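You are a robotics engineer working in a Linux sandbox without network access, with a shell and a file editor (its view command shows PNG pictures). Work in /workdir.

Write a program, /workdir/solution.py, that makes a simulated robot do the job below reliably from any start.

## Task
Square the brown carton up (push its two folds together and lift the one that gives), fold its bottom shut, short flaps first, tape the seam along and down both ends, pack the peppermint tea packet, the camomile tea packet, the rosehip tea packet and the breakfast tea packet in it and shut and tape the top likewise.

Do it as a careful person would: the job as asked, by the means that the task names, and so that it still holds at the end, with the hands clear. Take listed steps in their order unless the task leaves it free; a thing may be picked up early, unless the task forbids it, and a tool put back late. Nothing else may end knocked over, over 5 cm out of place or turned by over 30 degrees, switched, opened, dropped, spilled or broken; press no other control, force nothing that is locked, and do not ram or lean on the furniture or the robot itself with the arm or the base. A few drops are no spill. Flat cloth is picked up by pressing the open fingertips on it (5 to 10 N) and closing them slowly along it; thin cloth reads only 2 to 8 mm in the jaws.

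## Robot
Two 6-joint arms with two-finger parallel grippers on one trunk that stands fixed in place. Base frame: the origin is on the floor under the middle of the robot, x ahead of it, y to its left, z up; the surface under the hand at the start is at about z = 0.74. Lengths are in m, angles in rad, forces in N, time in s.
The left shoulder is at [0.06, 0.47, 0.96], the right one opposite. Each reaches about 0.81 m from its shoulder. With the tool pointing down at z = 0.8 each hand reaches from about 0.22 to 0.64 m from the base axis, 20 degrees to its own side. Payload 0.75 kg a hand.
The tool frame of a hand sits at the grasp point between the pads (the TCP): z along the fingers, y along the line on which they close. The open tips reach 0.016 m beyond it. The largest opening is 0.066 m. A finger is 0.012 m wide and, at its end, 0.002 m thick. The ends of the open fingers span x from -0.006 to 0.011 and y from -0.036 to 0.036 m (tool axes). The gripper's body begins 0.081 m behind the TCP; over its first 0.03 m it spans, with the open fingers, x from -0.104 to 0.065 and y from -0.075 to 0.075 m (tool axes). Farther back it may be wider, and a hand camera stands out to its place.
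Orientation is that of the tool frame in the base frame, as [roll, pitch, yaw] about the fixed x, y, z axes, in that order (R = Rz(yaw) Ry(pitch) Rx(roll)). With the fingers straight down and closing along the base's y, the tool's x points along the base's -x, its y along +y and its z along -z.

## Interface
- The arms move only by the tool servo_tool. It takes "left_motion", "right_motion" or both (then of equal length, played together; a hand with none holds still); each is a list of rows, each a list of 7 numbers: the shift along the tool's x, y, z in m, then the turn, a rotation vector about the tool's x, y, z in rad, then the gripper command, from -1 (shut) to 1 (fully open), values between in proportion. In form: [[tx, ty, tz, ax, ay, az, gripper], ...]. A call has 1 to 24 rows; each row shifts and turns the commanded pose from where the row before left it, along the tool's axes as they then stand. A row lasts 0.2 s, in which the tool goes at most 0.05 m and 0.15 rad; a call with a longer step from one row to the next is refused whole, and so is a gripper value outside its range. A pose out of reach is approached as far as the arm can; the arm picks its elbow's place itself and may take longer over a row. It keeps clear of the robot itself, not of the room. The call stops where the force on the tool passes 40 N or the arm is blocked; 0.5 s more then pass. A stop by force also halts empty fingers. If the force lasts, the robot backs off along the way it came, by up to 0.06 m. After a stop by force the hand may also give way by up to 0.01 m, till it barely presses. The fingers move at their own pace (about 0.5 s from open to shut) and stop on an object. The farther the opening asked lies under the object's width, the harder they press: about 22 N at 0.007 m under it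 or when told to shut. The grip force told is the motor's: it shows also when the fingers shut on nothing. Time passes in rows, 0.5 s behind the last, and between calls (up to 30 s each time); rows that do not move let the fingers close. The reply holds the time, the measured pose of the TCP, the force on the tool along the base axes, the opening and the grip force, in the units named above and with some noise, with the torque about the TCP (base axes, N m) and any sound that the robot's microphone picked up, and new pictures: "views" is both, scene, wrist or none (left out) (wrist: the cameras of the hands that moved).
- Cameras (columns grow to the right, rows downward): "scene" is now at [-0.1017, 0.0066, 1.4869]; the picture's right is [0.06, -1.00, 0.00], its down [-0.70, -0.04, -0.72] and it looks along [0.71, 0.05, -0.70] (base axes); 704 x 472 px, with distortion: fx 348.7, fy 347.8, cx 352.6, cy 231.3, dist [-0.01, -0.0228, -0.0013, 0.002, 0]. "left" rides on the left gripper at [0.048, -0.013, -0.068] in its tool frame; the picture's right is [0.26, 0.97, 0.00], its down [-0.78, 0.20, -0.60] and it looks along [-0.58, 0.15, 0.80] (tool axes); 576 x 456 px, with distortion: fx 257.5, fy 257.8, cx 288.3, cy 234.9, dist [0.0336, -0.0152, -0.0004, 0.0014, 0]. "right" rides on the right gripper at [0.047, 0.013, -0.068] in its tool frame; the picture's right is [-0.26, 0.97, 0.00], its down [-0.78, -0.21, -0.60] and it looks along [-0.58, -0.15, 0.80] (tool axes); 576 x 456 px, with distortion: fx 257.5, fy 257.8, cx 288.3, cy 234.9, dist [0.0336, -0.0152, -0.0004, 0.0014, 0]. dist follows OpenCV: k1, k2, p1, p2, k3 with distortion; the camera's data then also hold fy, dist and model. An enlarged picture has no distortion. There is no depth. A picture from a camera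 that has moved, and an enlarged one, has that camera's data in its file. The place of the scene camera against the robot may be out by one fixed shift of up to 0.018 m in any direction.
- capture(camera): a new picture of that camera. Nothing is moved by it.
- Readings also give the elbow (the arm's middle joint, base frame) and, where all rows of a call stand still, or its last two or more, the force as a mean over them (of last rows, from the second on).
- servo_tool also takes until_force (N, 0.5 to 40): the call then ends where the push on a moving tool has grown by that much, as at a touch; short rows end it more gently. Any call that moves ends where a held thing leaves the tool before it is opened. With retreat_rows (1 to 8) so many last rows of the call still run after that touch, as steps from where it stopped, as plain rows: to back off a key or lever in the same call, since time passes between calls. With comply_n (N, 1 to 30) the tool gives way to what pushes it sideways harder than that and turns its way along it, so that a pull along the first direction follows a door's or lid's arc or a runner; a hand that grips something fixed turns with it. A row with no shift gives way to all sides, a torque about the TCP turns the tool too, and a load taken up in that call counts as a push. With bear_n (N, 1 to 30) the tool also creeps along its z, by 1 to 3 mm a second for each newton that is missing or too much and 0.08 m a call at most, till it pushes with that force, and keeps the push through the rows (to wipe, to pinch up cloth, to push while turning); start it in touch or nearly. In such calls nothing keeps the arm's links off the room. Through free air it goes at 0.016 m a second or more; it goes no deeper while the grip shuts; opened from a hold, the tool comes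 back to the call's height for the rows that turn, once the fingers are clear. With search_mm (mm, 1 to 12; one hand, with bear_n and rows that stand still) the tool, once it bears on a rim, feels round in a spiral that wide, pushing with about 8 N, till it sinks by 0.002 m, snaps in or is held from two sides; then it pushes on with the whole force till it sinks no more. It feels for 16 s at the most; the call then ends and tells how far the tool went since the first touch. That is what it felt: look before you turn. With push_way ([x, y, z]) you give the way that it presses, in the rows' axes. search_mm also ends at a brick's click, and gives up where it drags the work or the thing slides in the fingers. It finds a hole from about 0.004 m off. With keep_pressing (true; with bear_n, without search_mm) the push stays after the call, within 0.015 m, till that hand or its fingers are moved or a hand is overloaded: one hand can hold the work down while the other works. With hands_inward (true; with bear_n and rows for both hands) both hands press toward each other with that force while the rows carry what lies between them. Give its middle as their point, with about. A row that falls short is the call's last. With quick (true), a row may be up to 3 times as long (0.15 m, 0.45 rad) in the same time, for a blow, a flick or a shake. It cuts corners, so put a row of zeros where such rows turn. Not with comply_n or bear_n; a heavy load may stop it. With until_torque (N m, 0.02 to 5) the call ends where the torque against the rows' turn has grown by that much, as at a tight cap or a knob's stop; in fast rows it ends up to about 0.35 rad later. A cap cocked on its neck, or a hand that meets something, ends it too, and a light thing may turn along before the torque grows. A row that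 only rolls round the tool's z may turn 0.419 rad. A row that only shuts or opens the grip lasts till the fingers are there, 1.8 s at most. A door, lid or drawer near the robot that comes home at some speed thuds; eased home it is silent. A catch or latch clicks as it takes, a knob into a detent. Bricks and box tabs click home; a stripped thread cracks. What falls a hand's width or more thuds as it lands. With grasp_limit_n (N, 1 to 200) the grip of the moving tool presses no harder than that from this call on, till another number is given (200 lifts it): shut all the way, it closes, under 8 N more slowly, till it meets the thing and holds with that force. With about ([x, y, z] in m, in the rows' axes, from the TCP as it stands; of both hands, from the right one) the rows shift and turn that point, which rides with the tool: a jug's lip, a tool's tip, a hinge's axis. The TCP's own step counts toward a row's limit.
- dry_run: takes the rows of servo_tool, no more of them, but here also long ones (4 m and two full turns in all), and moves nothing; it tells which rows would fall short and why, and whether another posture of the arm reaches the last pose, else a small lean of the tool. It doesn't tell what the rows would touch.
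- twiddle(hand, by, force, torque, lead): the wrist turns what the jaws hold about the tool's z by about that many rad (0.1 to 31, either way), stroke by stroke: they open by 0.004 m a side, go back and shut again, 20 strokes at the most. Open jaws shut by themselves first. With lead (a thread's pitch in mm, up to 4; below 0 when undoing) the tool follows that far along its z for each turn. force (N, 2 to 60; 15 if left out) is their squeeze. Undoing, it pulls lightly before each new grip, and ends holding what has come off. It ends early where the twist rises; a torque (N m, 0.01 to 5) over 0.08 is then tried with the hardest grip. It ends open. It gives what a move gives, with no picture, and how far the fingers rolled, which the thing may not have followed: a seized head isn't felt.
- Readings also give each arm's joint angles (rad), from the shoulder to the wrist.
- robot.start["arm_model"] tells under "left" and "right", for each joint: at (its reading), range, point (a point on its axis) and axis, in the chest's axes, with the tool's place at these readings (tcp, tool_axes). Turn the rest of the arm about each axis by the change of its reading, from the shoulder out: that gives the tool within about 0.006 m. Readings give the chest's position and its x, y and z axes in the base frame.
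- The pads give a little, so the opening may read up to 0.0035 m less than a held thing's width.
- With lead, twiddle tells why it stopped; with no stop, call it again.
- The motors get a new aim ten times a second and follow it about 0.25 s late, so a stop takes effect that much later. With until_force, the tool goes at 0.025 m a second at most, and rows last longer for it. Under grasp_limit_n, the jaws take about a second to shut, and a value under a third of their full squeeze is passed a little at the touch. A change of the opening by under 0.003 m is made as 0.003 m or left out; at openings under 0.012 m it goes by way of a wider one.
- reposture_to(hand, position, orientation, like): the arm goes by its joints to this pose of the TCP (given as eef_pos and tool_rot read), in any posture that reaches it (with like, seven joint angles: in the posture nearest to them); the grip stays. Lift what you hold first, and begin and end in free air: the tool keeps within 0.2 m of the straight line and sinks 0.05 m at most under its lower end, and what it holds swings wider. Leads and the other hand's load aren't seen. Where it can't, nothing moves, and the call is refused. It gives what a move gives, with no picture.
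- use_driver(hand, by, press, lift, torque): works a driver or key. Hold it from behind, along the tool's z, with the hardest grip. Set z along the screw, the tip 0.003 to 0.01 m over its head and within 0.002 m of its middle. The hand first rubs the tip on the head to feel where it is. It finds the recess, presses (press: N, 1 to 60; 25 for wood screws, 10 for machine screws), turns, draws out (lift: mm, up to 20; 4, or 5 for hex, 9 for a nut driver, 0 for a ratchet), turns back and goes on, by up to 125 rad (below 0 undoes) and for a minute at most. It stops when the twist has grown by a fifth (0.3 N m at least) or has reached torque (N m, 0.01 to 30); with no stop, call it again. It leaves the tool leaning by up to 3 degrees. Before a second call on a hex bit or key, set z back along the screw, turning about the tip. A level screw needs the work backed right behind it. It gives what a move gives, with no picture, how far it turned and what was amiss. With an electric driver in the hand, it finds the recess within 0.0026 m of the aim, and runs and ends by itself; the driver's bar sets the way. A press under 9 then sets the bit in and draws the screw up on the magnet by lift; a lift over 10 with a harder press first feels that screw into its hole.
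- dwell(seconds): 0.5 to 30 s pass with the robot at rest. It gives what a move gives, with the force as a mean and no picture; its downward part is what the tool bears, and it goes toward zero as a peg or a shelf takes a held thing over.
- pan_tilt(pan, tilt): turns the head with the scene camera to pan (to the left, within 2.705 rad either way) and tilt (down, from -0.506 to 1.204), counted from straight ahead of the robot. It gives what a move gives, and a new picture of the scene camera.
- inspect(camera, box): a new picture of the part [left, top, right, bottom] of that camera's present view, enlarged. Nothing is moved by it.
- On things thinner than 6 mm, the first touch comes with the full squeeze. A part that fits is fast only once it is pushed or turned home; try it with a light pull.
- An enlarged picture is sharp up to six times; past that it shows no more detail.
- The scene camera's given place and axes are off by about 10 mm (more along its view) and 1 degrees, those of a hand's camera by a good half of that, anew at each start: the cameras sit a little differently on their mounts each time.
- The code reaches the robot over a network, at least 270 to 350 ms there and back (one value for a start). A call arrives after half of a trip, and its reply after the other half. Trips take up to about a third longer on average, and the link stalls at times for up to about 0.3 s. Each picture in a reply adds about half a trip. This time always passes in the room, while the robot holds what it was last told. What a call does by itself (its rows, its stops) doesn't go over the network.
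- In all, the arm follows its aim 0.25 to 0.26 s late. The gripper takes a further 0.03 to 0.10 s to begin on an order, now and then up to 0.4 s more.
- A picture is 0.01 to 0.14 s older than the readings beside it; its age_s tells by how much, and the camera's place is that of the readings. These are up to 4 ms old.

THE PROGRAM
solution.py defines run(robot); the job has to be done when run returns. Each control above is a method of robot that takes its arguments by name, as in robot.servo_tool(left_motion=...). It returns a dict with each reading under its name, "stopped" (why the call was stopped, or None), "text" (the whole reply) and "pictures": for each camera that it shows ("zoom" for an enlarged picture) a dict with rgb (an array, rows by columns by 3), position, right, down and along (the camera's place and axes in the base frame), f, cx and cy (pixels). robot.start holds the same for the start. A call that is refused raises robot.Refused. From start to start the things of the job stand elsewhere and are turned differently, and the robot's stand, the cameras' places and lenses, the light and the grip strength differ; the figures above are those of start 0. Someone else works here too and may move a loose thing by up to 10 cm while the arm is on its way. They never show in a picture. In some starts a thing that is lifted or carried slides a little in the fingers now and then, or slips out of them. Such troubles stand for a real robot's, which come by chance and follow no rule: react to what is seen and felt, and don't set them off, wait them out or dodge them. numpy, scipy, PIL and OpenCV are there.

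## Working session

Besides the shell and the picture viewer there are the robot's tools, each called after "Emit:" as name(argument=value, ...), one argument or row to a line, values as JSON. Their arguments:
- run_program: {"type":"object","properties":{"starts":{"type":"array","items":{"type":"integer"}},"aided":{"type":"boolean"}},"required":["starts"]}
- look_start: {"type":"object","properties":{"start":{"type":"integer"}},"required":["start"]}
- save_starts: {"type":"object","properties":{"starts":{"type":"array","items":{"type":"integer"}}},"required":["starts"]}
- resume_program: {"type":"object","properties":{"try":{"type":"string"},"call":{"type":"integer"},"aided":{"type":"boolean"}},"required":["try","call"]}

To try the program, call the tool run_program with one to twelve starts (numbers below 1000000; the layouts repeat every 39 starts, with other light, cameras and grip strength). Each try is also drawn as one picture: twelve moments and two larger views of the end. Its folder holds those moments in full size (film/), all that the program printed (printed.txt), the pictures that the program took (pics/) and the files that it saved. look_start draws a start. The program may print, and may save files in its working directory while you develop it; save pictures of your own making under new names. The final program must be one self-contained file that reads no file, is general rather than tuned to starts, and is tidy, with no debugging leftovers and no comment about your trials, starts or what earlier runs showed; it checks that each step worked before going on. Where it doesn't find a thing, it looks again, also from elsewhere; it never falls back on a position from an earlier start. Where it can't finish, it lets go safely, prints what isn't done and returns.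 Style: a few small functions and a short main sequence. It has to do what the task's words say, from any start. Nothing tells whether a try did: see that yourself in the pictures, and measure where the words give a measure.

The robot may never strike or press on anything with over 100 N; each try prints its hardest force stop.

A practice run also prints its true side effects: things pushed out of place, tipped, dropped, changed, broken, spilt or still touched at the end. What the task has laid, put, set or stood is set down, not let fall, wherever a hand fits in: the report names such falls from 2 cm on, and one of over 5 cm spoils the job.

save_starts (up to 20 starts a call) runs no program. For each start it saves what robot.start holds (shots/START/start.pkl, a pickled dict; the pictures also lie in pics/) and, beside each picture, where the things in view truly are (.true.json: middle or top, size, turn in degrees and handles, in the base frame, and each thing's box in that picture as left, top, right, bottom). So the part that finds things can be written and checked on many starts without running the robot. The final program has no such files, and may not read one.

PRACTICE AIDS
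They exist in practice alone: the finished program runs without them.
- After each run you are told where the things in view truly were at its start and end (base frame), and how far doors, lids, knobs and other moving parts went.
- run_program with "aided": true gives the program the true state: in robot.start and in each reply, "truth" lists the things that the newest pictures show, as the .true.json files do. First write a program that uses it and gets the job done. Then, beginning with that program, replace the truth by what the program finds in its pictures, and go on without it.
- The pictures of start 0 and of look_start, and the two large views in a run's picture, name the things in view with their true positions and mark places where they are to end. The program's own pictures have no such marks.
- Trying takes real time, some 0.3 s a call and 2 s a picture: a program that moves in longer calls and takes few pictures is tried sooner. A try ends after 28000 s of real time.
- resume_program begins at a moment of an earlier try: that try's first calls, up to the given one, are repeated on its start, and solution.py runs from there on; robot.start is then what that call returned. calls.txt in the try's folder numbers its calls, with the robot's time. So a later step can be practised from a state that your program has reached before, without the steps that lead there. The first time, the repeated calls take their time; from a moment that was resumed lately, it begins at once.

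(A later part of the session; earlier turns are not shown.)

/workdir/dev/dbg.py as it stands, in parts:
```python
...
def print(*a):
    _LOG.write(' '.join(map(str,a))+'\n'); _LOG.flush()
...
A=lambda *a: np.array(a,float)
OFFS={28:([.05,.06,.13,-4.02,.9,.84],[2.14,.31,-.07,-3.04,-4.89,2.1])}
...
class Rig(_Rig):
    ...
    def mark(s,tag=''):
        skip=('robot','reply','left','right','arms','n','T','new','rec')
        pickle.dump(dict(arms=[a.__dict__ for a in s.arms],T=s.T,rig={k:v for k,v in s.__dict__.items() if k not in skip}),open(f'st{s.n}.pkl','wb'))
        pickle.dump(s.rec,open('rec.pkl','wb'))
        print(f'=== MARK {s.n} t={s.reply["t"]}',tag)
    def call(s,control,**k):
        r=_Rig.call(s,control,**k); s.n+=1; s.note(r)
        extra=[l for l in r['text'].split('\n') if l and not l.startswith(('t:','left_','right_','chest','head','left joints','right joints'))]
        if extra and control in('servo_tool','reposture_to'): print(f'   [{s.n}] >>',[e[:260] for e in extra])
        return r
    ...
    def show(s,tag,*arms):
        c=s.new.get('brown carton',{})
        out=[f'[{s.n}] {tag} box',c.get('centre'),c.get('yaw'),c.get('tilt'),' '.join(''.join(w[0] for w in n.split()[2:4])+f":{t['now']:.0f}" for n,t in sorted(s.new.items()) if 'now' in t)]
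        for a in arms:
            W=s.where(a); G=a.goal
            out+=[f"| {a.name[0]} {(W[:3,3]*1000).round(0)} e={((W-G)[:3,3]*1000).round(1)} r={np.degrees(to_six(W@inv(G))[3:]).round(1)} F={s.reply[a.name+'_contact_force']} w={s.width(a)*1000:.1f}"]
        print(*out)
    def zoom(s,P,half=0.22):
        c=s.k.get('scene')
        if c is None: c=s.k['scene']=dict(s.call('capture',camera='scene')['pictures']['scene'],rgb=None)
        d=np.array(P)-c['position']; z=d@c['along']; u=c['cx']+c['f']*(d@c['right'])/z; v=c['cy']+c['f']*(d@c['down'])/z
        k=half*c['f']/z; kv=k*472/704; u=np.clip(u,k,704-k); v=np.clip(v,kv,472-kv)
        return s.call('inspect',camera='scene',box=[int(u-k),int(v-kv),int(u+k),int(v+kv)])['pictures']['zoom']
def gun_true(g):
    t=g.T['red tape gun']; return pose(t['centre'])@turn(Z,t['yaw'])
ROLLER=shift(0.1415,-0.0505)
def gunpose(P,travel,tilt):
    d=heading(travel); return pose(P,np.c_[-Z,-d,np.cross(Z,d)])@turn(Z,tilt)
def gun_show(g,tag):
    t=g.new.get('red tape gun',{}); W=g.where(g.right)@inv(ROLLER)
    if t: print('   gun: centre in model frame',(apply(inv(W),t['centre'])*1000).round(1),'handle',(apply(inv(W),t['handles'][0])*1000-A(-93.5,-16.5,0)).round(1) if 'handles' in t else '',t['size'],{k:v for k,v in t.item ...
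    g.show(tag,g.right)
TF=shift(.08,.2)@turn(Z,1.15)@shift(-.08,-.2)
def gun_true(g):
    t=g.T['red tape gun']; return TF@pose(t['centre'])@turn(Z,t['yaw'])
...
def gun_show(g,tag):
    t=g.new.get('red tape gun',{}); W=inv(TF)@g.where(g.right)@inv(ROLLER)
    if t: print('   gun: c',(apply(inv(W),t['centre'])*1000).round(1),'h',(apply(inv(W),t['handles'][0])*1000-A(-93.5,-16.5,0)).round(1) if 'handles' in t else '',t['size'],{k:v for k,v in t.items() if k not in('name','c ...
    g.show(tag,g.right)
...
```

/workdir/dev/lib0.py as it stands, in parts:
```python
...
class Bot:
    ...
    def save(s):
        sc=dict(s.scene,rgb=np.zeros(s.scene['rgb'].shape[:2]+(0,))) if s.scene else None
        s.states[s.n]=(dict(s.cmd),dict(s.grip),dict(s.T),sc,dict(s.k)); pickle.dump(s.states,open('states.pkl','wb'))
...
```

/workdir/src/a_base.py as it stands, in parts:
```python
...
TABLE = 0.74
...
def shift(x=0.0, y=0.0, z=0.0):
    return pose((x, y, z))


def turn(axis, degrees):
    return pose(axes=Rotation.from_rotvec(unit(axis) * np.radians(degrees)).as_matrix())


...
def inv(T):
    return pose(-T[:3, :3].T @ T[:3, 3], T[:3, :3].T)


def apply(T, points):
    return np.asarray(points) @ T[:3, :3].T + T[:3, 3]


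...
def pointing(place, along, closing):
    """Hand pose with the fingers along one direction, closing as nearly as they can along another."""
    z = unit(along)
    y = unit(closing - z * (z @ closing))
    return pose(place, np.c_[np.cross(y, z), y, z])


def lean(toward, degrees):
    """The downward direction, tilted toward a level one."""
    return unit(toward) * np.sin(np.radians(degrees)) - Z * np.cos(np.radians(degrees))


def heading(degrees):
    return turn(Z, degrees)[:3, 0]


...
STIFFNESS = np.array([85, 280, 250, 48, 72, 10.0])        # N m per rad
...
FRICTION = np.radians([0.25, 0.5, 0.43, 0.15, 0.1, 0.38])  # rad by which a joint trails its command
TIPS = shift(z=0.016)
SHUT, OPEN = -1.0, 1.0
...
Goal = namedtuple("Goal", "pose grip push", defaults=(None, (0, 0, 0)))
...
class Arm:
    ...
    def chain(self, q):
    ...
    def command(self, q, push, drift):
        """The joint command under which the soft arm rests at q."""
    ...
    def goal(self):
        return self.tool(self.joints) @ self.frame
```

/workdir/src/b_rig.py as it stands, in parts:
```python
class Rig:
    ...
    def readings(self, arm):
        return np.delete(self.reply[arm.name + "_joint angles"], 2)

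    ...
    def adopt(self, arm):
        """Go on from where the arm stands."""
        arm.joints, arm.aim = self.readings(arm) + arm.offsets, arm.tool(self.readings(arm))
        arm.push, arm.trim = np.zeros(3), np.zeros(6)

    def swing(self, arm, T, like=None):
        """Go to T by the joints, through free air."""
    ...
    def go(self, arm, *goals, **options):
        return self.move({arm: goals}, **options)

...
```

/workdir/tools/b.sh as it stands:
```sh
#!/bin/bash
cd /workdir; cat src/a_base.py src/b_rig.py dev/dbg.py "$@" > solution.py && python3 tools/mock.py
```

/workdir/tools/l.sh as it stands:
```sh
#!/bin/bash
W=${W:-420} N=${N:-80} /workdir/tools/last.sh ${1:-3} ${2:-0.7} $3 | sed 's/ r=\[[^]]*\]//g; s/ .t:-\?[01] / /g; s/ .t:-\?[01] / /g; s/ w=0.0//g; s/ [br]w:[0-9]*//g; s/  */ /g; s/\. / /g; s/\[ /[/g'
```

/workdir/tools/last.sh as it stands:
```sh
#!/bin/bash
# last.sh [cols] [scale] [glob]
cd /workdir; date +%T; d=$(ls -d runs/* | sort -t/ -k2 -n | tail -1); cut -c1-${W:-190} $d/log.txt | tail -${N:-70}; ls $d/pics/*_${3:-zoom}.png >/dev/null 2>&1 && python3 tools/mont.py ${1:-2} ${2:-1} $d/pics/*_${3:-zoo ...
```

```bash
cd /workdir && cat >> dev/dbg.py <<'E'
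def force(g,a):
    q=g.readings(a); qc=a.command(a.joints,a.push,a.drift); q0=a.command(q+a.offsets,np.zeros(3),a.drift)
    T,P,H=a.chain(q+a.offsets); J=np.cross(H,(T@a.frame)[:3,3]-P); w=1/(STIFFNESS*FRICTION)
    return np.linalg.lstsq(J*w[:,None],STIFFNESS*(qc-q0)*w,rcond=None)[0]
def fresh(robot):
    g=Rig(robot)
    for a,o in zip(g.arms,OFFS[28]): a.offsets=np.radians(o); g.adopt(a)
    g.k['scene']=dict(g.call('pan_tilt',pan=-0.12,tilt=0.85)['pictures']['scene'],rgb=None)
    return g
E
cat > dev/g1.py <<'E'
def run(robot):
    g=fresh(robot); L,R=g.arms; L.grip=SHUT
    B=TF@shift(0.438,-0.094,0.74)@turn(Z,-89)
    TL=B@pointing([-0.05,0,0.008],lean(-Y,30),Y)
    g.swing(L,shift(z=0.1)@TL); g.go(L,TL,Goal(TL,push=(0,0,-20)),speed=0.06)
    g.T['red tape gun']={'centre':[0.576,-0.466,0.769],'yaw':10}
    G=gun_true(g); H=pointing([-0.034,-0.0165,-0.022],lean(X,35),Y); T=G@H
    g.swing(R,shift(z=0.15)@T); g.go(R,Goal(shift(z=0.08)@T,0.3)); g.go(R,T,speed=0.06); gun_show(g,'at')
    g.go(R,Goal(T,SHUT),rest=3); gun_show(g,'shut')
    R.frame=TIPS@inv(H)@ROLLER; R.load=(4.4,A(-0.115,0.05,0))
    g.go(R,shift(z=0.12)@R.goal,speed=0.08); gun_show(g,'lifted')
    P=A(0.53,-0.30,TABLE+0.012+0.010); d=heading(150); at=lambda s,z,t=20: gunpose(P+d*s+Z*z,150,t)
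    g.go(R,at(0,0.05)); gun_show(g,'upright'); g.mark()
    g.go(R,at(0,0.012),speed=0.06); gun_show(g,'near')
    for f in (1,3,6):
        g.go(R,Goal(at(0,0),push=(0,0,-f)),speed=0.03); gun_show(g,f'press {f} {force(g,R).round(1)}')
        g.go(R,at(0.01,0.02),speed=0.03); gun_show(g,f'lift {force(g,R).round(1)}'); g.zoom(P,0.08)
    g.go(R,Goal(at(0.02,0),push=(0,0,-5)),speed=0.03); g.mark()
    for s in (0.05,0.10):
        g.go(R,Goal(at(s,0),push=(0,0,-5)),speed=0.03); gun_show(g,f'roll {force(g,R).round(1)}'); g.zoom(P+d*s/2,0.1)
    g.mark()
    g.go(R,at(0.13,0.03),speed=0.03); gun_show(g,f'lift {force(g,R).round(1)}'); g.zoom(P+d*0.08,0.1); g.mark()
E
tools/b.sh dev/g1.py
```

```text
Traceback (most recent call last):
  File "/workdir/tools/mock.py", line 40, in <module>
    try: run(Fake()); builtins.print('mock ok')
  File "/workdir/solution.py", line 385, in run
    g.swing(L,shift(z=0.1)@TL); g.go(L,TL,Goal(TL,push=(0,0,-20)),speed=0.06)
  File "/workdir/tools/mock.py", line 38, in sw
    q=a.joints; _sw(s,a,*x,**k); cur.clear(); cur[a]=[(v,a.grip) for v in np.linspace(q,a.joints,12)]; report(s,'swing')
  File "/workdir/solution.py", line 194, in swing
    q = arm.nearest(T, arm.joints if like is None else like)
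  File "/workdir/solution.py", line 143, in nearest
    raise Trouble(f"the {self.name} arm does not reach {T[:3, 3].round(3)}")
Trouble: the left arm does not reach [ 0.442 -0.037  0.848]
```

```bash
cd /workdir && sed -i 's/lean(-Y,30),Y)/lean(X,30),Y)/' dev/g1.py && tools/b.sh dev/g1.py
```

```text
line [391] move {'r_leaflet': -66}
line [393] move {'r_leaflet': -78}
line [394] move {'r_leaflet': 13}
line [396] move {'r_leaflet': 13}
line [396] move {'r_leaflet': 13}
line [396] move {'r_leaflet': 13}
mock ok
```

Emit:
run_program(
  starts=[28],
  aided=true,
)

```text
start 28: the program ran to its end; ended at 44 s after 26 calls; force stops 0; side effects: tea carton left is still touched; tape gun is still touched; picture: runs/025_start28/film.png
truly, at the start (base frame, m): brown carton middle [0.438, -0.094, 0.742], turned -89.0 degrees; peppermint tea packet middle [0.347, 0.184, 0.759], turned -4.0 degrees; brown carton inside top [0.396, -0.094, 0.818], turned -89.0 degrees; camomile tea packet middle [0.47, 0.312, 0.759], turned -43.0 degrees; rosehip tea packet middle [0.492, 0.157, 0.759], turned 72.0 degrees; breakfast tea packet middle [0.655, 0.24, 0.759], turned -165.0 degrees; brown carton left bottom flap middle [0.355, -0.06, 0.748], turned to 0.0 degrees (shut 90.0, open 0.0); brown carton front bottom flap middle [0.352, -0.095, 0.742], turned to 0.0 degrees (shut 90.0, open 0.0); brown carton left wall middle [0.438, -0.058, 0.748], turned to 2.0 degrees (shut 90.0, open 0.0); brown carton back bottom flap middle [0.355, -0.245, 0.751], turned to 0.0 degrees (shut 90.0, open 0.0); brown carton back wall middle [0.442, -0.243, 0.751], turned to 178.0 degrees (shut 90.0, open 0.0); brown carton left top flap middle [0.52, -0.057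, 0.748], turned to 0.0 degrees (shut 90.0, open 0.0); brown carton front top flap middle [0.525, -0.092, 0.742], turned to 0.0 degrees (shut 90.0, open 0.0); brown carton back top flap middle [0.528, -0.242, 0.751], turned to 0.0 degrees (shut 90.0, open 0.0)
truly, at the end (base frame, m): brown carton middle [0.439, -0.096, 0.742], turned -89.0 degrees; peppermint tea packet middle [0.347, 0.184, 0.759], turned -4.0 degrees; brown carton inside top [0.397, -0.096, 0.818], turned -89.0 degrees; camomile tea packet middle [0.47, 0.312, 0.759], turned -43.0 degrees; rosehip tea packet middle [0.492, 0.157, 0.759], turned 72.0 degrees; breakfast tea packet middle [0.655, 0.24, 0.759], turned -165.0 degrees; brown carton left wall middle [0.439, -0.061, 0.748], turned to 2.0 degrees (shut 90.0, open 0.0); red tape gun middle [0.407, -0.24, 0.934], turned -34.0 degrees; brown carton left bottom flap middle [0.356, -0.062, 0.748], turned to 0.0 degrees (shut 90.0, open 0.0); brown carton left top flap middle [0.521, -0.059, 0.748], turned to 0.0 degrees (shut 90.0, open 0.0); brown carton front bottom flap middle [0.353, -0.097, 0.742], turned to 0.1 degrees (shut 90.0, open 0.0); brown carton front top flap middle [0.526, -0.094, 0.742], turned to 0.1 degrees (shut 90.0, open 0.0); brown carton back wall middle [0.442, -0.245, 0.751], turned to 178.0 degrees (shut 90.0, open 0.0); brown carton back bottom flap middle [0.356, -0.247, 0.751], turned to 0.0 degrees (shut 90.0, open 0.0); brown carton back top flap middle [0.528, -0.244, 0.751], turned to 0.4 degrees (shut 90.0, open 0.0); leaflet middle [0.767, -0.124, 0.873], turned -93.0 degrees
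truly, parts that move: brown carton left bottom flap turns from 90 (shut) to 0 (open) degrees: 0 at the start, 0 to 0 on the way, 0 at the end; brown carton front bottom flap turns from 90 (shut) to 0 (open) degrees: 0 at the start, 0 to 0.1 on the way, 0.1 at the end; brown carton left wall turns from 90 (shut) to 0 (open) degrees: 2 at the start, 2 to 2 on the way, 2 at the end; brown carton back bottom flap turns from 90 (shut) to 0 (open) degrees: 0 at the start, 0 to 0 on the way, 0 at the end; brown carton back wall turns from 90 (shut) to 0 (open) degrees: 178 at the start, 178 to 178 on the way, 178 at the end; brown carton left top flap turns from 90 (shut) to 0 (open) degrees: 0 at the start, 0 to 0 on the way, 0 at the end; brown carton front top flap turns from 90 (shut) to 0 (open) degrees: 0 at the start, 0 to 0.1 on the way, 0.1 at the end; brown carton back top flap turns from 90 (shut) to 0 (open) degrees: 0 at the start, 0 to 0.5 on the way, 0.4 at the end
```

```bash
cd /workdir && tools/l.sh 3 0.6
```

```text
02:34:15
 gun: c [102.5 -33.2 2.8] h [272.5 -33.8 -50.8] [0.307, 0.125, 0.058] {} ['leaflet']
[6] at box [0.439, -0.095, 0.742] -89.0 0 bb:0 fb:0 lb:0 lw:2 | r [560 -479 749.] e=[0.7 -0.7 1.9] F=[-2.7, -0.6, 3.9] w=42.9
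 gun: c [102.7 -33.2 2.2] h [272.6 -33.6 -51.5] [0.307, 0.125, 0.058] {} ['leaflet']
[7] shut box [0.439, -0.095, 0.742] -89.0 0 bb:0 fb:0 lb:0 lw:2 | r [560 -479 749.] e=[1.1 -0.8 1.5] F=[-4.4, 1.2, 3.8] w=21.8
 gun: c [2 2.7 -2 ] h [2.5 2.2 1.4] [0.307, 0.125, 0.058] {} ['leaflet']
[8] lifted box [0.439, -0.096, 0.742] -89.0 0 bb:0 fb:0 lb:0 lw:2 | r [736 -483 882.] e=[-1.7 -4.6 -6.5] F=[-0.7, 0.3, -8.5] w=21.8
 gun: c [3.1 -1.7 -4.6] h [3.4 -3.5 -1.2] [0.307, 0.125, 0.058] {} ['leaflet']
[9] upright box [0.439, -0.096, 0.742] -89.0 0 bb:0 fb:0 lb:0 lw:2 | r [532 -301 810.] e=[2.3 -0.7 -1.7] F=[6.2, 2.1, -4.1] w=21.8
=== MARK 9 t=21.6 
 gun: c [4.2 -1.6 -3.4] h [4.4 -2.7 -0.4] [0.307, 0.125, 0.058] {} ['leaflet']
[10] near box [0.439, -0.096, 0.742] -89.0 0 bb:0 fb:0 lb:0 lw:2 | r [534 -302 776.] e=[3.9 -2.4 2.3] F=[0.9, 0.9, -0.8] w=21.8
 gun: c [4.6 -1.3 -3.6] h [4.9 -3.7 -0.5] [0.307, 0.125, 0.058] {} ['leaflet']
[11] press 1 [2 1.5 -6 ] box [0.439, -0.096, 0.742] -89.0 0 bb:0 fb:0 lb:0 lw:2 | r [537 -301 770.] e=[7 -0.9 7.5] F=[0.5, -0.5, 3.5] w=21.8
 gun: c [4.6 -1.5 -3.9] h [4.4 -3 -1.2] [0.307, 0.125, 0.058] {} ['leaflet']
[12] lift [-3.8 -2.5 0.9] box [0.439, -0.096, 0.742] -89.0 0 bb:0 fb:0 lb:0 lw:2 | r [520 -295 778.] e=[-1.3 -0.2 -4.4] F=[4.1, 0.4, -7.3] w=21.8
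 gun: c [3.9 -1.2 -3.2] h [4 -2.7 0.1] [0.307, 0.125, 0.058] {} ['leaflet']
[14] press 3 [2.3 1.2 -6.3] box [0.439, -0.096, 0.742] -89.0 0 bb:0 fb:0 lb:0 lw:2 | r [535 -298 769.] e=[5.3 2.2 6.9] F=[-4.8, -0.1, 4.7] w=21.8
 gun: c [3.5 -1.9 -4.2] h [3.2 -3.8 -1.7] [0.307, 0.125, 0.058] {} ['leaflet']
[15] lift [-1.9 -0.7 5.2] box [0.439, -0.096, 0.742] -89.0 0 bb:0 fb:0 lb:0 lw:2 | r [520 -297 778.] e=[-1.1 -1.5 -4.3] F=[4.8, 0.8, -6.7] w=21.8
 gun: c [4.6 -2.3 -2.3] h [4 -3.1 -2.4] [0.307, 0.125, 0.058] {} ['leaflet']
[17] press 6 [1.1 -0.3 -13.5] box [0.439, -0.096, 0.742] -89.0 0 bb:0 fb:0 lb:0 lw:2 | r [534 -295 769.] e=[4.4 4.6 6.8] F=[-5.3, 0.6, 6.4] w=21.8
 gun: c [3.4 -1 -2.9] h [4.1 -3 -2 ] [0.307, 0.125, 0.058] {} ['leaflet']
[18] lift [-0.4 -0.1 1.8] box [0.439, -0.096, 0.742] -89.0 0 bb:0 fb:0 lb:0 lw:2 | r [520 -297 777.] e=[-1.2 -2 -4.6] F=[4.6, 0.8, -7.1] w=21.8
=== MARK 20 t=35.6 
 gun: c [3.4 -1.6 -2.4] h [4.3 -3.7 -3.2] [0.307, 0.125, 0.058] {} ['leaflet']
[21] roll [4.1 2.7 -13.1] box [0.439, -0.096, 0.742] -89.0 0 bb:0 fb:0 lb:0 lw:2 | r [494 -275 769.] e=[7.3 -0.3 6.5] F=[5.5, 0.9, 4.3] w=21.8
 gun: c [4.8 -2.7 -2.5] h [5.7 -4 -3.3] [0.307, 0.125, 0.058] {} ['leaflet']
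[23] roll [5.1 3.3 -17.8] box [0.439, -0.096, 0.742] -89.0 0 bb:0 fb:0 lb:0 lw:2 | r [451 -249 770.] e=[7.3 0.8 8.2] F=[5.0, 0.8, 4.2] w=21.8
=== MARK 24 t=40.7 
 gun: c [5.1 -2.9 -2.4] h [4.9 -3.7 -3 ] [0.307, 0.125, 0.058] {} ['leaflet']
[25] lift [-3.6 -2.3 4.8] box [0.439, -0.096, 0.742] -89.0 0 bb:0 fb:0 lb:0 lw:2 | r [416 -237 790.] e=[-1.2 -2.4 -2.4] F=[4.3, 2.3, -6.8] w=21.8
=== MARK 26 t=43.5 
```

View /tmp/m.png

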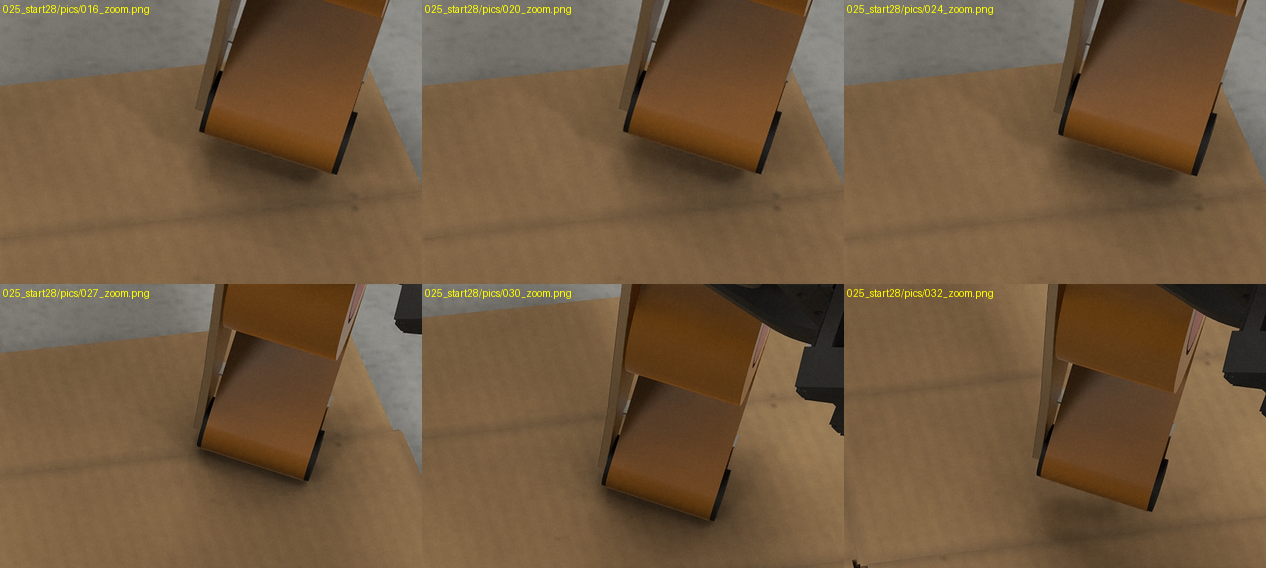

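```bash
cd /workdir && ls runs/025*/film && python3 -c "
from PIL import Image
im=Image.open('runs/025_start28/film.png'); print(im.size)
w,h=im.size; im.crop((0,int(h*0.58),w,h)).save('/tmp/m.png')"
```

```text
00_0s.png
01_1s.png
02_1s.png
03_7s.png
04_13s.png
05_22s.png
06_22s.png
07_28s.png
08_34s.png
09_41s.png
10_41s.png
11_44s.png
(1280, 1000)
```

View /tmp/m.png

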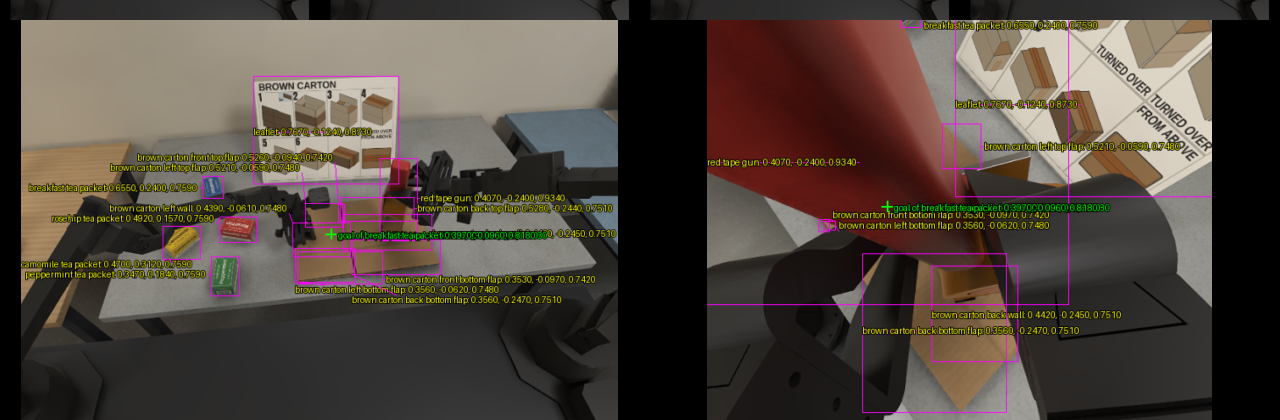

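```bash
cd /workdir && cat > dev/g2.py <<'E'
def run(robot):
    g=Rig(robot,('025_start28',26)); L,R=g.arms
    P=R.goal[:3,3]
    g.go(R,gunpose(P+A(-0.03,0.08,0),130,20),speed=0.03); gun_show(g,f'side {force(g,R).round(1)}'); g.zoom(A(0.47,-0.25,0.75),0.15); g.mark()
E
tools/b.sh dev/g2.py
```

```text
pose(P+A(-0.03,0.08,0),130,20),speed=0.03); gun_show(g,f'side {force(g,R).round(1)}'); g.zoom(A(0.47,-0.25,0.75),0.15); g.mark()
  File "/workdir/solution.py", line 210, in go
    return self.move({arm: goals}, **options)
  File "/workdir/tools/mock.py", line 35, in mv
    cur.clear(); r=_mv(s,paths,**k); report(s,'move'); return r
  File "/workdir/solution.py", line 332, in move
    r=_Rig.move(s,paths,**k)
  File "/workdir/solution.py", line 215, in move
    states = {arm: joint_path(arm, goals) for arm, goals in samples.items()}
  File "/workdir/tools/mock.py", line 20, in joint_path
    r=_jp(a,goals); cur[a]=[(q,g.grip) for (q,_),g in zip(r,goals)]; return r
  File "/workdir/solution.py", line 273, in joint_path
    raise Trouble(f"the {arm.name} wrist would have to flip over at {goal.pose[:3, 3].round(3)}")
Trouble: the right wrist would have to flip over at [ 0.407 -0.208  0.792]
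```

Emit:
resume_program(
  try="025_start28",
  call=26,
  aided=true,
)

```text
start 28: the program crashed; ended at 44 s after 0 calls; force stops 0; side effects: tea carton left is still touched; tape gun is still touched; picture: runs/026_start28/film.png
truly, at the start (base frame, m): brown carton middle [0.438, -0.094, 0.742], turned -89.0 degrees; peppermint tea packet middle [0.347, 0.184, 0.759], turned -4.0 degrees; brown carton inside top [0.396, -0.094, 0.818], turned -89.0 degrees; camomile tea packet middle [0.47, 0.312, 0.759], turned -43.0 degrees; rosehip tea packet middle [0.492, 0.157, 0.759], turned 72.0 degrees; breakfast tea packet middle [0.655, 0.24, 0.759], turned -165.0 degrees; brown carton left bottom flap middle [0.355, -0.06, 0.748], turned to 0.0 degrees (shut 90.0, open 0.0); brown carton front bottom flap middle [0.352, -0.095, 0.742], turned to 0.0 degrees (shut 90.0, open 0.0); brown carton left wall middle [0.438, -0.058, 0.748], turned to 2.0 degrees (shut 90.0, open 0.0); brown carton back bottom flap middle [0.355, -0.245, 0.751], turned to 0.0 degrees (shut 90.0, open 0.0); brown carton back wall middle [0.442, -0.243, 0.751], turned to 178.0 degrees (shut 90.0, open 0.0); brown carton left top flap middle [0.52, -0.057, 0.748], turned to 0.0 degrees (shut 90.0, open 0.0); brown carton front top flap middle [0.525, -0.092, 0.742], turned to 0.0 degrees (shut 90.0, open 0.0); brown carton back top flap middle [0.528, -0.242, 0.751], turned to 0.0 degrees (shut 90.0, open 0.0)
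truly, at the end (base frame, m): brown carton middle [0.439, -0.096, 0.742], turned -89.0 degrees; peppermint tea packet middle [0.347, 0.184, 0.759], turned -4.0 degrees; brown carton inside top [0.397, -0.096, 0.818], turned -89.0 degrees; camomile tea packet middle [0.47, 0.312, 0.759], turned -43.0 degrees; rosehip tea packet middle [0.492, 0.157, 0.759], turned 72.0 degrees; breakfast tea packet middle [0.655, 0.24, 0.759], turned -165.0 degrees; brown carton left wall middle [0.439, -0.061, 0.748], turned to 2.0 degrees (shut 90.0, open 0.0); red tape gun middle [0.407, -0.24, 0.934], turned -34.0 degrees; brown carton left bottom flap middle [0.356, -0.062, 0.748], turned to 0.0 degrees (shut 90.0, open 0.0); brown carton left top flap middle [0.521, -0.059, 0.748], turned to 0.0 degrees (shut 90.0, open 0.0); brown carton front bottom flap middle [0.353, -0.097, 0.742], turned to 0.1 degrees (shut 90.0, open 0.0); brown carton front top flap middle [0.526, -0.094, 0.742], turned to 0.1 degrees (shut 90.0, open 0.0); brown carton back wall middle [0.442, -0.245, 0.751], turned to 178.0 degrees (shut 90.0, open 0.0); brown carton back bottom flap middle [0.356, -0.247, 0.751], turned to 0.0 degrees (shut 90.0, open 0.0); brown carton back top flap middle [0.528, -0.244, 0.751], turned to 0.4 degrees (shut 90.0, open 0.0); leaflet middle [0.767, -0.124, 0.873], turned -93.0 degrees
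truly, parts that move: brown carton left bottom flap turns from 90 (shut) to 0 (open) degrees: 0 at the start, 0 to 0 on the way, 0 at the end; brown carton front bottom flap turns from 90 (shut) to 0 (open) degrees: 0 at the start, 0 to 0.1 on the way, 0.1 at the end; brown carton left wall turns from 90 (shut) to 0 (open) degrees: 2 at the start, 2 to 2 on the way, 2 at the end; brown carton back bottom flap turns from 90 (shut) to 0 (open) degrees: 0 at the start, 0 to 0 on the way, 0 at the end; brown carton back wall turns from 90 (shut) to 0 (open) degrees: 178 at the start, 178 to 178 on the way, 178 at the end; brown carton left top flap turns from 90 (shut) to 0 (open) degrees: 0 at the start, 0 to 0 on the way, 0 at the end; brown carton front top flap turns from 90 (shut) to 0 (open) degrees: 0 at the start, 0 to 0.1 on the way, 0.1 at the end; brown carton back top flap turns from 90 (shut) to 0 (open) degrees: 0 at the start, 0 to 0.5 on the way, 0.4 at the end
Traceback (most recent call last):
  File "solution.py", line 384, in run
    g.go(R,gunpose(P+A(-0.03,0.08,0),130,20),speed=0.03); gun_show(g,f'side {force(g,R).round(1)}'); g.zoom(A(0.47,-0.25,0.75),0.15); g.mark()
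    ~~~~^^^^^^^^^^^^^^^^^^^^^^^^^^^^^^^^^^^^^^^^^^^^^^^^
  File "solution.py", line 210, in go
    return self.move({arm: goals}, **options)
           ~~~~~~~~~^^^^^^^^^^^^^^^^^^^^^^^^^
  File "solution.py", line 332, in move
    r=_Rig.move(s,paths,**k)
  File "solution.py", line 215, in move
    states = {arm: joint_path(arm, goals) for arm, goals in samples.items()}
                   ~~~~~~~~~~^^^^^^^^^^^^
  File "solution.py", line 273, in joint_path
    raise Trouble(f"the {arm.name} wrist would have to flip over at {goal.pose[:3, 3].round(3)}")
<run_path>.Trouble: the right wrist would have to flip over at [ 0.407 -0.208  0.792]
```

```bash
cd /workdir && tools/l.sh 1 1
```

```text
02:36:49
```

View /tmp/m.png

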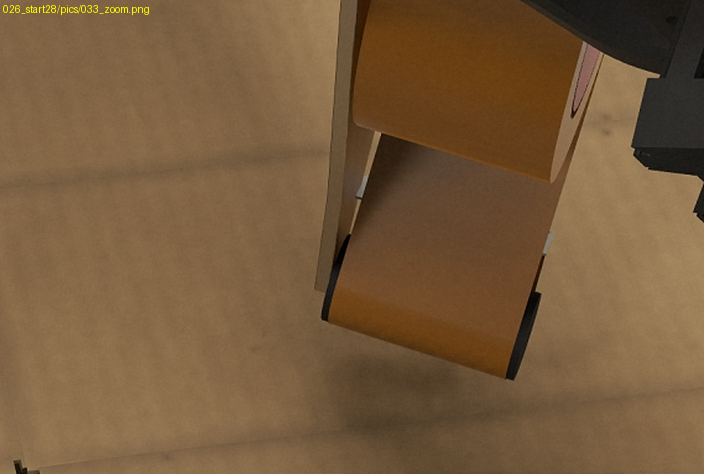

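```bash
cd /workdir && sed -i 's/P+A(-0.03,0.08,0),130,20/P+A(-0.04,-0.05,0),165,20/' dev/g2.py && tools/b.sh dev/g2.py
```

```text
mock ok
```

Emit:
resume_program(
  try="025_start28",
  call=26,
  aided=true,
)

```text
start 28: the program ran to its end; ended at 48 s after 2 calls; force stops 0; side effects: tea carton left is still touched; tape gun is still touched; picture: runs/027_start28/film.png
truly, at the start (base frame, m): brown carton middle [0.438, -0.094, 0.742], turned -89.0 degrees; peppermint tea packet middle [0.347, 0.184, 0.759], turned -4.0 degrees; brown carton inside top [0.396, -0.094, 0.818], turned -89.0 degrees; camomile tea packet middle [0.47, 0.312, 0.759], turned -43.0 degrees; rosehip tea packet middle [0.492, 0.157, 0.759], turned 72.0 degrees; breakfast tea packet middle [0.655, 0.24, 0.759], turned -165.0 degrees; brown carton left bottom flap middle [0.355, -0.06, 0.748], turned to 0.0 degrees (shut 90.0, open 0.0); brown carton front bottom flap middle [0.352, -0.095, 0.742], turned to 0.0 degrees (shut 90.0, open 0.0); brown carton left wall middle [0.438, -0.058, 0.748], turned to 2.0 degrees (shut 90.0, open 0.0); brown carton back bottom flap middle [0.355, -0.245, 0.751], turned to 0.0 degrees (shut 90.0, open 0.0); brown carton back wall middle [0.442, -0.243, 0.751], turned to 178.0 degrees (shut 90.0, open 0.0); brown carton left top flap middle [0.52, -0.057, 0.748], turned to 0.0 degrees (shut 90.0, open 0.0); brown carton front top flap middle [0.525, -0.092, 0.742], turned to 0.0 degrees (shut 90.0, open 0.0); brown carton back top flap middle [0.528, -0.242, 0.751], turned to 0.0 degrees (shut 90.0, open 0.0)
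truly, at the end (base frame, m): brown carton middle [0.439, -0.096, 0.742], turned -89.0 degrees; peppermint tea packet middle [0.347, 0.184, 0.759], turned -4.0 degrees; brown carton inside top [0.397, -0.096, 0.818], turned -89.0 degrees; camomile tea packet middle [0.47, 0.312, 0.759], turned -43.0 degrees; rosehip tea packet middle [0.492, 0.157, 0.759], turned 72.0 degrees; breakfast tea packet middle [0.655, 0.24, 0.759], turned -165.0 degrees; brown carton left wall middle [0.439, -0.061, 0.748], turned to 2.0 degrees (shut 90.0, open 0.0); red tape gun middle [0.369, -0.286, 0.938], turned -17.0 degrees; brown carton left bottom flap middle [0.356, -0.062, 0.748], turned to 0.0 degrees (shut 90.0, open 0.0); brown carton left top flap middle [0.521, -0.059, 0.748], turned to 0.0 degrees (shut 90.0, open 0.0); brown carton front bottom flap middle [0.353, -0.097, 0.742], turned to 0.1 degrees (shut 90.0, open 0.0); brown carton front top flap middle [0.526, -0.094, 0.742], turned to 0.1 degrees (shut 90.0, open 0.0); brown carton back wall middle [0.442, -0.246, 0.751], turned to 178.0 degrees (shut 90.0, open 0.0); brown carton back bottom flap middle [0.356, -0.247, 0.751], turned to 0.0 degrees (shut 90.0, open 0.0); brown carton back top flap middle [0.528, -0.244, 0.751], turned to 0.4 degrees (shut 90.0, open 0.0); leaflet middle [0.767, -0.124, 0.873], turned -93.0 degrees
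truly, parts that move: brown carton left bottom flap turns from 90 (shut) to 0 (open) degrees: 0 at the start, 0 to 0 on the way, 0 at the end; brown carton front bottom flap turns from 90 (shut) to 0 (open) degrees: 0 at the start, 0 to 0.1 on the way, 0.1 at the end; brown carton left wall turns from 90 (shut) to 0 (open) degrees: 2 at the start, 2 to 2 on the way, 2 at the end; brown carton back bottom flap turns from 90 (shut) to 0 (open) degrees: 0 at the start, 0 to 0 on the way, 0 at the end; brown carton back wall turns from 90 (shut) to 0 (open) degrees: 178 at the start, 178 to 178 on the way, 178 at the end; brown carton left top flap turns from 90 (shut) to 0 (open) degrees: 0 at the start, 0 to 0 on the way, 0 at the end; brown carton front top flap turns from 90 (shut) to 0 (open) degrees: 0 at the start, 0 to 0.1 on the way, 0.1 at the end; brown carton back top flap turns from 90 (shut) to 0 (open) degrees: 0 at the start, 0 to 0.4 on the way, 0.4 at the end
```

```bash
cd /workdir && tools/l.sh 2 0.7
```

```text
02:37:59
 gun: c [4.1 -0.2 -4.2] h [4.3 -2.6 -4.6] [0.307, 0.125, 0.058] {} ['leaflet']
[27] side [-2.3 -2.3 0.7] box [0.439, -0.096, 0.742] -89.0 0 bb:0 fb:0 lb:0 lw:2 | r [379 -284 792.] e=[1.6 1.1 -0.4] F=[5.0, 1.6, -4.5] w=21.8
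=== MARK 28 t=47.4 
```

View /tmp/m.png

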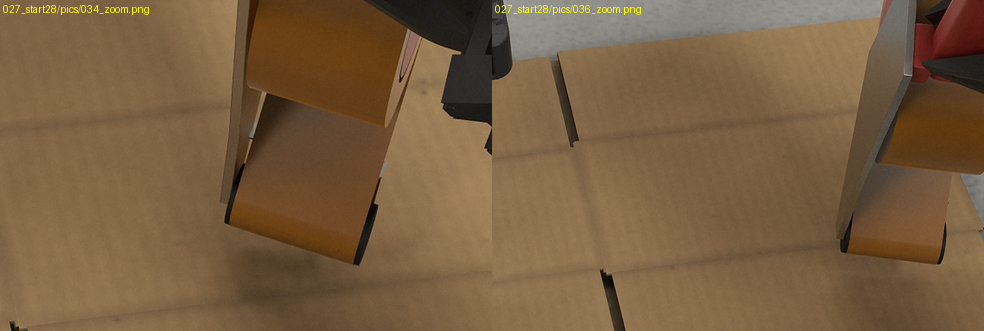

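```bash
cd /workdir && cat > dev/g2.py <<'E'
def run(robot):
    g=Rig(robot,('025_start28',9)); L,R=g.arms
    B=TF@shift(0.439,-0.096,0.74)@turn(Z,-89)
    TL=B@pointing([-0.10,0,0.008],lean(X,50),Y)
    g.go(L,shift(z=0.03)@L.goal); g.go(L,shift(z=0.03)@TL);  g.go(L,TL,Goal(TL,push=(0,0,-15)),speed=0.06)
    at=lambda v,z,t: gunpose(apply(B,[-0.035,v,0.012+0.015+z]),181,t)
    for t in (0,45):
        g.go(R,at(0,0.04,t)); g.go(R,at(0,0.01,t),speed=0.05); gun_show(g,'near')
        for v in (0,-0.03,-0.07):
            g.go(R,Goal(at(v,0,t),push=(0,0,-6)),speed=0.03); g.show(f'roll {force(g,R).round(1)}',R)
        g.go(R,at(-0.09,0.03,t),speed=0.03); g.show(f'lift {force(g,R).round(1)}',R); g.mark()
        g.go(R,shift(y=-0.06)@at(-0.09,0.03,t),speed=0.03); gun_show(g,f'side {force(g,R).round(1)}'); g.zoom(B[:3,3],0.15)
E
tools/b.sh dev/g2.py
```

```text
line [388] move {'arms': 36}
line [390] move {'arms': 34}
line [390] move {'arms': 34}
line [390] move {'arms': 43}
line [388] move {'r_jump': np.float64(0.47)}
line [388] move {'arms': 36}
line [390] move {'arms': 34}
line [390] move {'arms': 34}
dir/solution.py", line 390, in run
    g.go(R,Goal(at(v,0,t),push=(0,0,-6)),speed=0.03); g.show(f'roll {force(g,R).round(1)}',R)
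  File "/workdir/solution.py", line 210, in go
    return self.move({arm: goals}, **options)
  File "/workdir/tools/mock.py", line 35, in mv
    cur.clear(); r=_mv(s,paths,**k); report(s,'move'); return r
  File "/workdir/solution.py", line 332, in move
    r=_Rig.move(s,paths,**k)
  File "/workdir/solution.py", line 215, in move
    states = {arm: joint_path(arm, goals) for arm, goals in samples.items()}
  File "/workdir/tools/mock.py", line 20, in joint_path
    r=_jp(a,goals); cur[a]=[(q,g.grip) for (q,_),g in zip(r,goals)]; return r
  File "/workdir/solution.py", line 273, in joint_path
    raise Trouble(f"the {arm.name} wrist would have to flip over at {goal.pose[:3, 3].round(3)}")
Trouble: the right wrist would have to flip over at [ 0.396 -0.056  0.767]
```

```bash
cd /workdir && sed -i 's/for t in (0,45)/for t in (0,28)/' dev/g2.py && tools/b.sh dev/g2.py | grep -v arms
```

```text
mock ok
```

Emit:
resume_program(
  try="025_start28",
  call=9,
  aided=true,
)

```text
start 28: the program ran to its end; ended at 57 s after 19 calls; force stops 0; side effects: tea carton left is still touched; tape gun is still touched; picture: runs/028_start28/film.png
truly, at the start (base frame, m): brown carton middle [0.438, -0.094, 0.742], turned -89.0 degrees; peppermint tea packet middle [0.347, 0.184, 0.759], turned -4.0 degrees; brown carton inside top [0.396, -0.094, 0.818], turned -89.0 degrees; camomile tea packet middle [0.47, 0.312, 0.759], turned -43.0 degrees; rosehip tea packet middle [0.492, 0.157, 0.759], turned 72.0 degrees; breakfast tea packet middle [0.655, 0.24, 0.759], turned -165.0 degrees; brown carton left bottom flap middle [0.355, -0.06, 0.748], turned to 0.0 degrees (shut 90.0, open 0.0); brown carton front bottom flap middle [0.352, -0.095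, 0.742], turned to 0.0 degrees (shut 90.0, open 0.0); brown carton left wall middle [0.438, -0.058, 0.748], turned to 2.0 degrees (shut 90.0, open 0.0); brown carton back bottom flap middle [0.355, -0.245, 0.751], turned to 0.0 degrees (shut 90.0, open 0.0); brown carton back wall middle [0.442, -0.243, 0.751], turned to 178.0 degrees (shut 90.0, open 0.0); brown carton left top flap middle [0.52, -0.057, 0.748], turned to 0.0 degrees (shut 90.0, open 0.0); brown carton front top flap middle [0.525, -0.092, 0.742], turned to 0.0 degrees (shut 90.0, open 0.0); brown carton back top flap middle [0.528, -0.242, 0.751], turned to 0.0 degrees (shut 90.0, open 0.0)
truly, at the end (base frame, m): brown carton middle [0.435, -0.09, 0.742], turned -88.0 degrees; peppermint tea packet middle [0.347, 0.184, 0.759], turned -4.0 degrees; brown carton inside top [0.393, -0.091, 0.818], turned -88.0 degrees; camomile tea packet middle [0.47, 0.312, 0.759], turned -43.0 degrees; rosehip tea packet middle [0.492, 0.157, 0.759], turned 72.0 degrees; breakfast tea packet middle [0.655, 0.24, 0.759], turned -165.0 degrees; brown carton left wall middle [0.434, -0.055, 0.748], turned to 2.0 degrees (shut 90.0, open 0.0); red tape gun middle [0.327, -0.118, 0.938], turned 0.0 degrees; brown carton left top flap middle [0.516, -0.052, 0.748], turned to 0.0 degrees (shut 90.0, open 0.0); brown carton left bottom flap middle [0.351, -0.057, 0.748], turned to 0.1 degrees (shut 90.0, open 0.0); brown carton front top flap middle [0.521, -0.087, 0.742], turned to 0.1 degrees (shut 90.0, open 0.0); brown carton front bottom flap middle [0.348, -0.092, 0.742], turned to 0.1 degrees (shut 90.0, open 0.0); brown carton back wall middle [0.44, -0.24, 0.751], turned to 178.0 degrees (shut 90.0, open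 0.0); brown carton back top flap middle [0.526, -0.237, 0.751], turned to 0.0 degrees (shut 90.0, open 0.0); brown carton back bottom flap middle [0.353, -0.242, 0.751], turned to 0.0 degrees (shut 90.0, open 0.0); leaflet middle [0.767, -0.124, 0.873], turned -93.0 degrees
truly, parts that move: brown carton left bottom flap turns from 90 (shut) to 0 (open) degrees: 0 at the start, 0 to 0.1 on the way, 0.1 at the end; brown carton front bottom flap turns from 90 (shut) to 0 (open) degrees: 0 at the start, 0 to 0.1 on the way, 0.1 at the end; brown carton left wall turns from 90 (shut) to 0 (open) degrees: 2 at the start, 2 to 2 on the way, 2 at the end; brown carton back bottom flap turns from 90 (shut) to 0 (open) degrees: 0 at the start, 0 to 0 on the way, 0 at the end; brown carton back wall turns from 90 (shut) to 0 (open) degrees: 178 at the start, 178 to 178 on the way, 178 at the end; brown carton left top flap turns from 90 (shut) to 0 (open) degrees: 0 at the start, 0 to 0 on the way, 0 at the end; brown carton front top flap turns from 90 (shut) to 0 (open) degrees: 0 at the start, 0 to 0.1 on the way, 0.1 at the end; brown carton back top flap turns from 90 (shut) to 0 (open) degrees: 0 at the start, 0 to 0 on the way, 0 at the end
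```

```bash
cd /workdir && tools/l.sh 2 0.7
```

```text
02:40:40
 gun: c [7.1 -1.5 -6.3] h [7.3 -3 -3.9] [0.307, 0.125, 0.058] {} ['leaflet']
[14] near box [0.435, -0.09, 0.742] -88.0 0 bb:0 fb:0 lb:0 lw:2 | r [444 -50 782.] e=[0.2 4.2 5 ] F=[0.3, 0.2, -1.4] w=21.8
[15] roll [-0.1 -1.3 -4.9] box [0.435, -0.09, 0.742] -88.0 0 bb:0 fb:0 lb:0 lw:2 | r [443 -50 770.] e=[-0.2 4.2 2.5] F=[1.8, 1.7, 3.7] w=21.8
[16] roll [-1.1 -0.3 -7.2] box [0.435, -0.09, 0.742] -88.0 0 bb:0 fb:0 lb:0 lw:2 | r [422 -54 770.] e=[8 0.5 2.9] F=[7.7, 4.0, 1.9] w=21.8
[17] roll [-0.7 0.3 -8.6] box [0.435, -0.09, 0.742] -88.0 0 bb:0 fb:0 lb:0 lw:2 | r [380 -56 770.] e=[6.1 0.5 2.5] F=[5.7, 4.0, 2.1] w=21.8
[18] lift [-0.1 -0.6 -0.6] box [0.435, -0.09, 0.742] -88.0 0 bb:0 fb:0 lb:0 lw:2 | r [354 -56 794.] e=[0.4 1.4 -3.3] F=[7.0, 4.8, -5.8] w=21.8
=== MARK 18 t=38.8 
 gun: c [6.8 -1.8 -6.2] h [7.4 -2.8 -4.6] [0.307, 0.125, 0.058] {} ['leaflet']
[19] side [-0.7 -1.3 -1.6] box [0.435, -0.09, 0.742] -88.0 0 bb:0 fb:0 lb:0 lw:2 | r [354 -115 796.] e=[0.2 2.4 -1.4] F=[6.9, 4.1, -5.6] w=21.8
 gun: c [6.4 -2.7 -5.6] h [7.1 -3.7 -4 ] [0.307, 0.125, 0.058] {} ['leaflet']
[22] near box [0.435, -0.09, 0.742] -88.0 0 bb:0 fb:0 lb:0 lw:2 | r [445 -51 781.] e=[1.6 2.5 3.6] F=[1.0, 0.2, -1.0] w=21.8
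[23] roll [1.1 0.7 -5.9] box [0.435, -0.09, 0.742] -88.0 0 bb:0 fb:0 lb:0 lw:2 | r [441 -50 769.] e=[-3 3.3 1.7] F=[-0.6, -0.4, 5.4] w=21.8
[24] roll [1.5 1.7 -9.5] box [0.435, -0.09, 0.742] -88.0 0 bb:0 fb:0 lb:0 lw:2 | r [415 -54 769.] e=[1.8 0.8 1.8] F=[4.6, 4.0, 1.5] w=21.8
[25] roll [3.1 3.9 -12.4] box [0.435, -0.09, 0.742] -88.0 0 bb:0 fb:0 lb:0 lw:2 | r [375 -56 770.] e=[1.9 0.1 2.6] F=[5.2, 4.0, 1.1] w=21.8
[26] lift [-0.6 0.2 1.8] box [0.435, -0.09, 0.742] -88.0 0 bb:0 fb:0 lb:0 lw:2 | r [353 -59 794.] e=[-0.7 -2.1 -2.7] F=[4.3, 3.9, -5.7] w=21.8
=== MARK 26 t=53.3 
 gun: c [7.1 -2.3 -5.3] h [7 -3.4 -4.2] [0.307, 0.125, 0.058] {} ['leaflet']
[27] side [-1.3 -1.5 1.9] box [0.435, -0.09, 0.742] -88.0 0 bb:0 fb:0 lb:0 lw:2 | r [355 -117 797.] e=[1.4 -0.2 -0.1] F=[4.4, 4.4, -6.3] w=21.8
```

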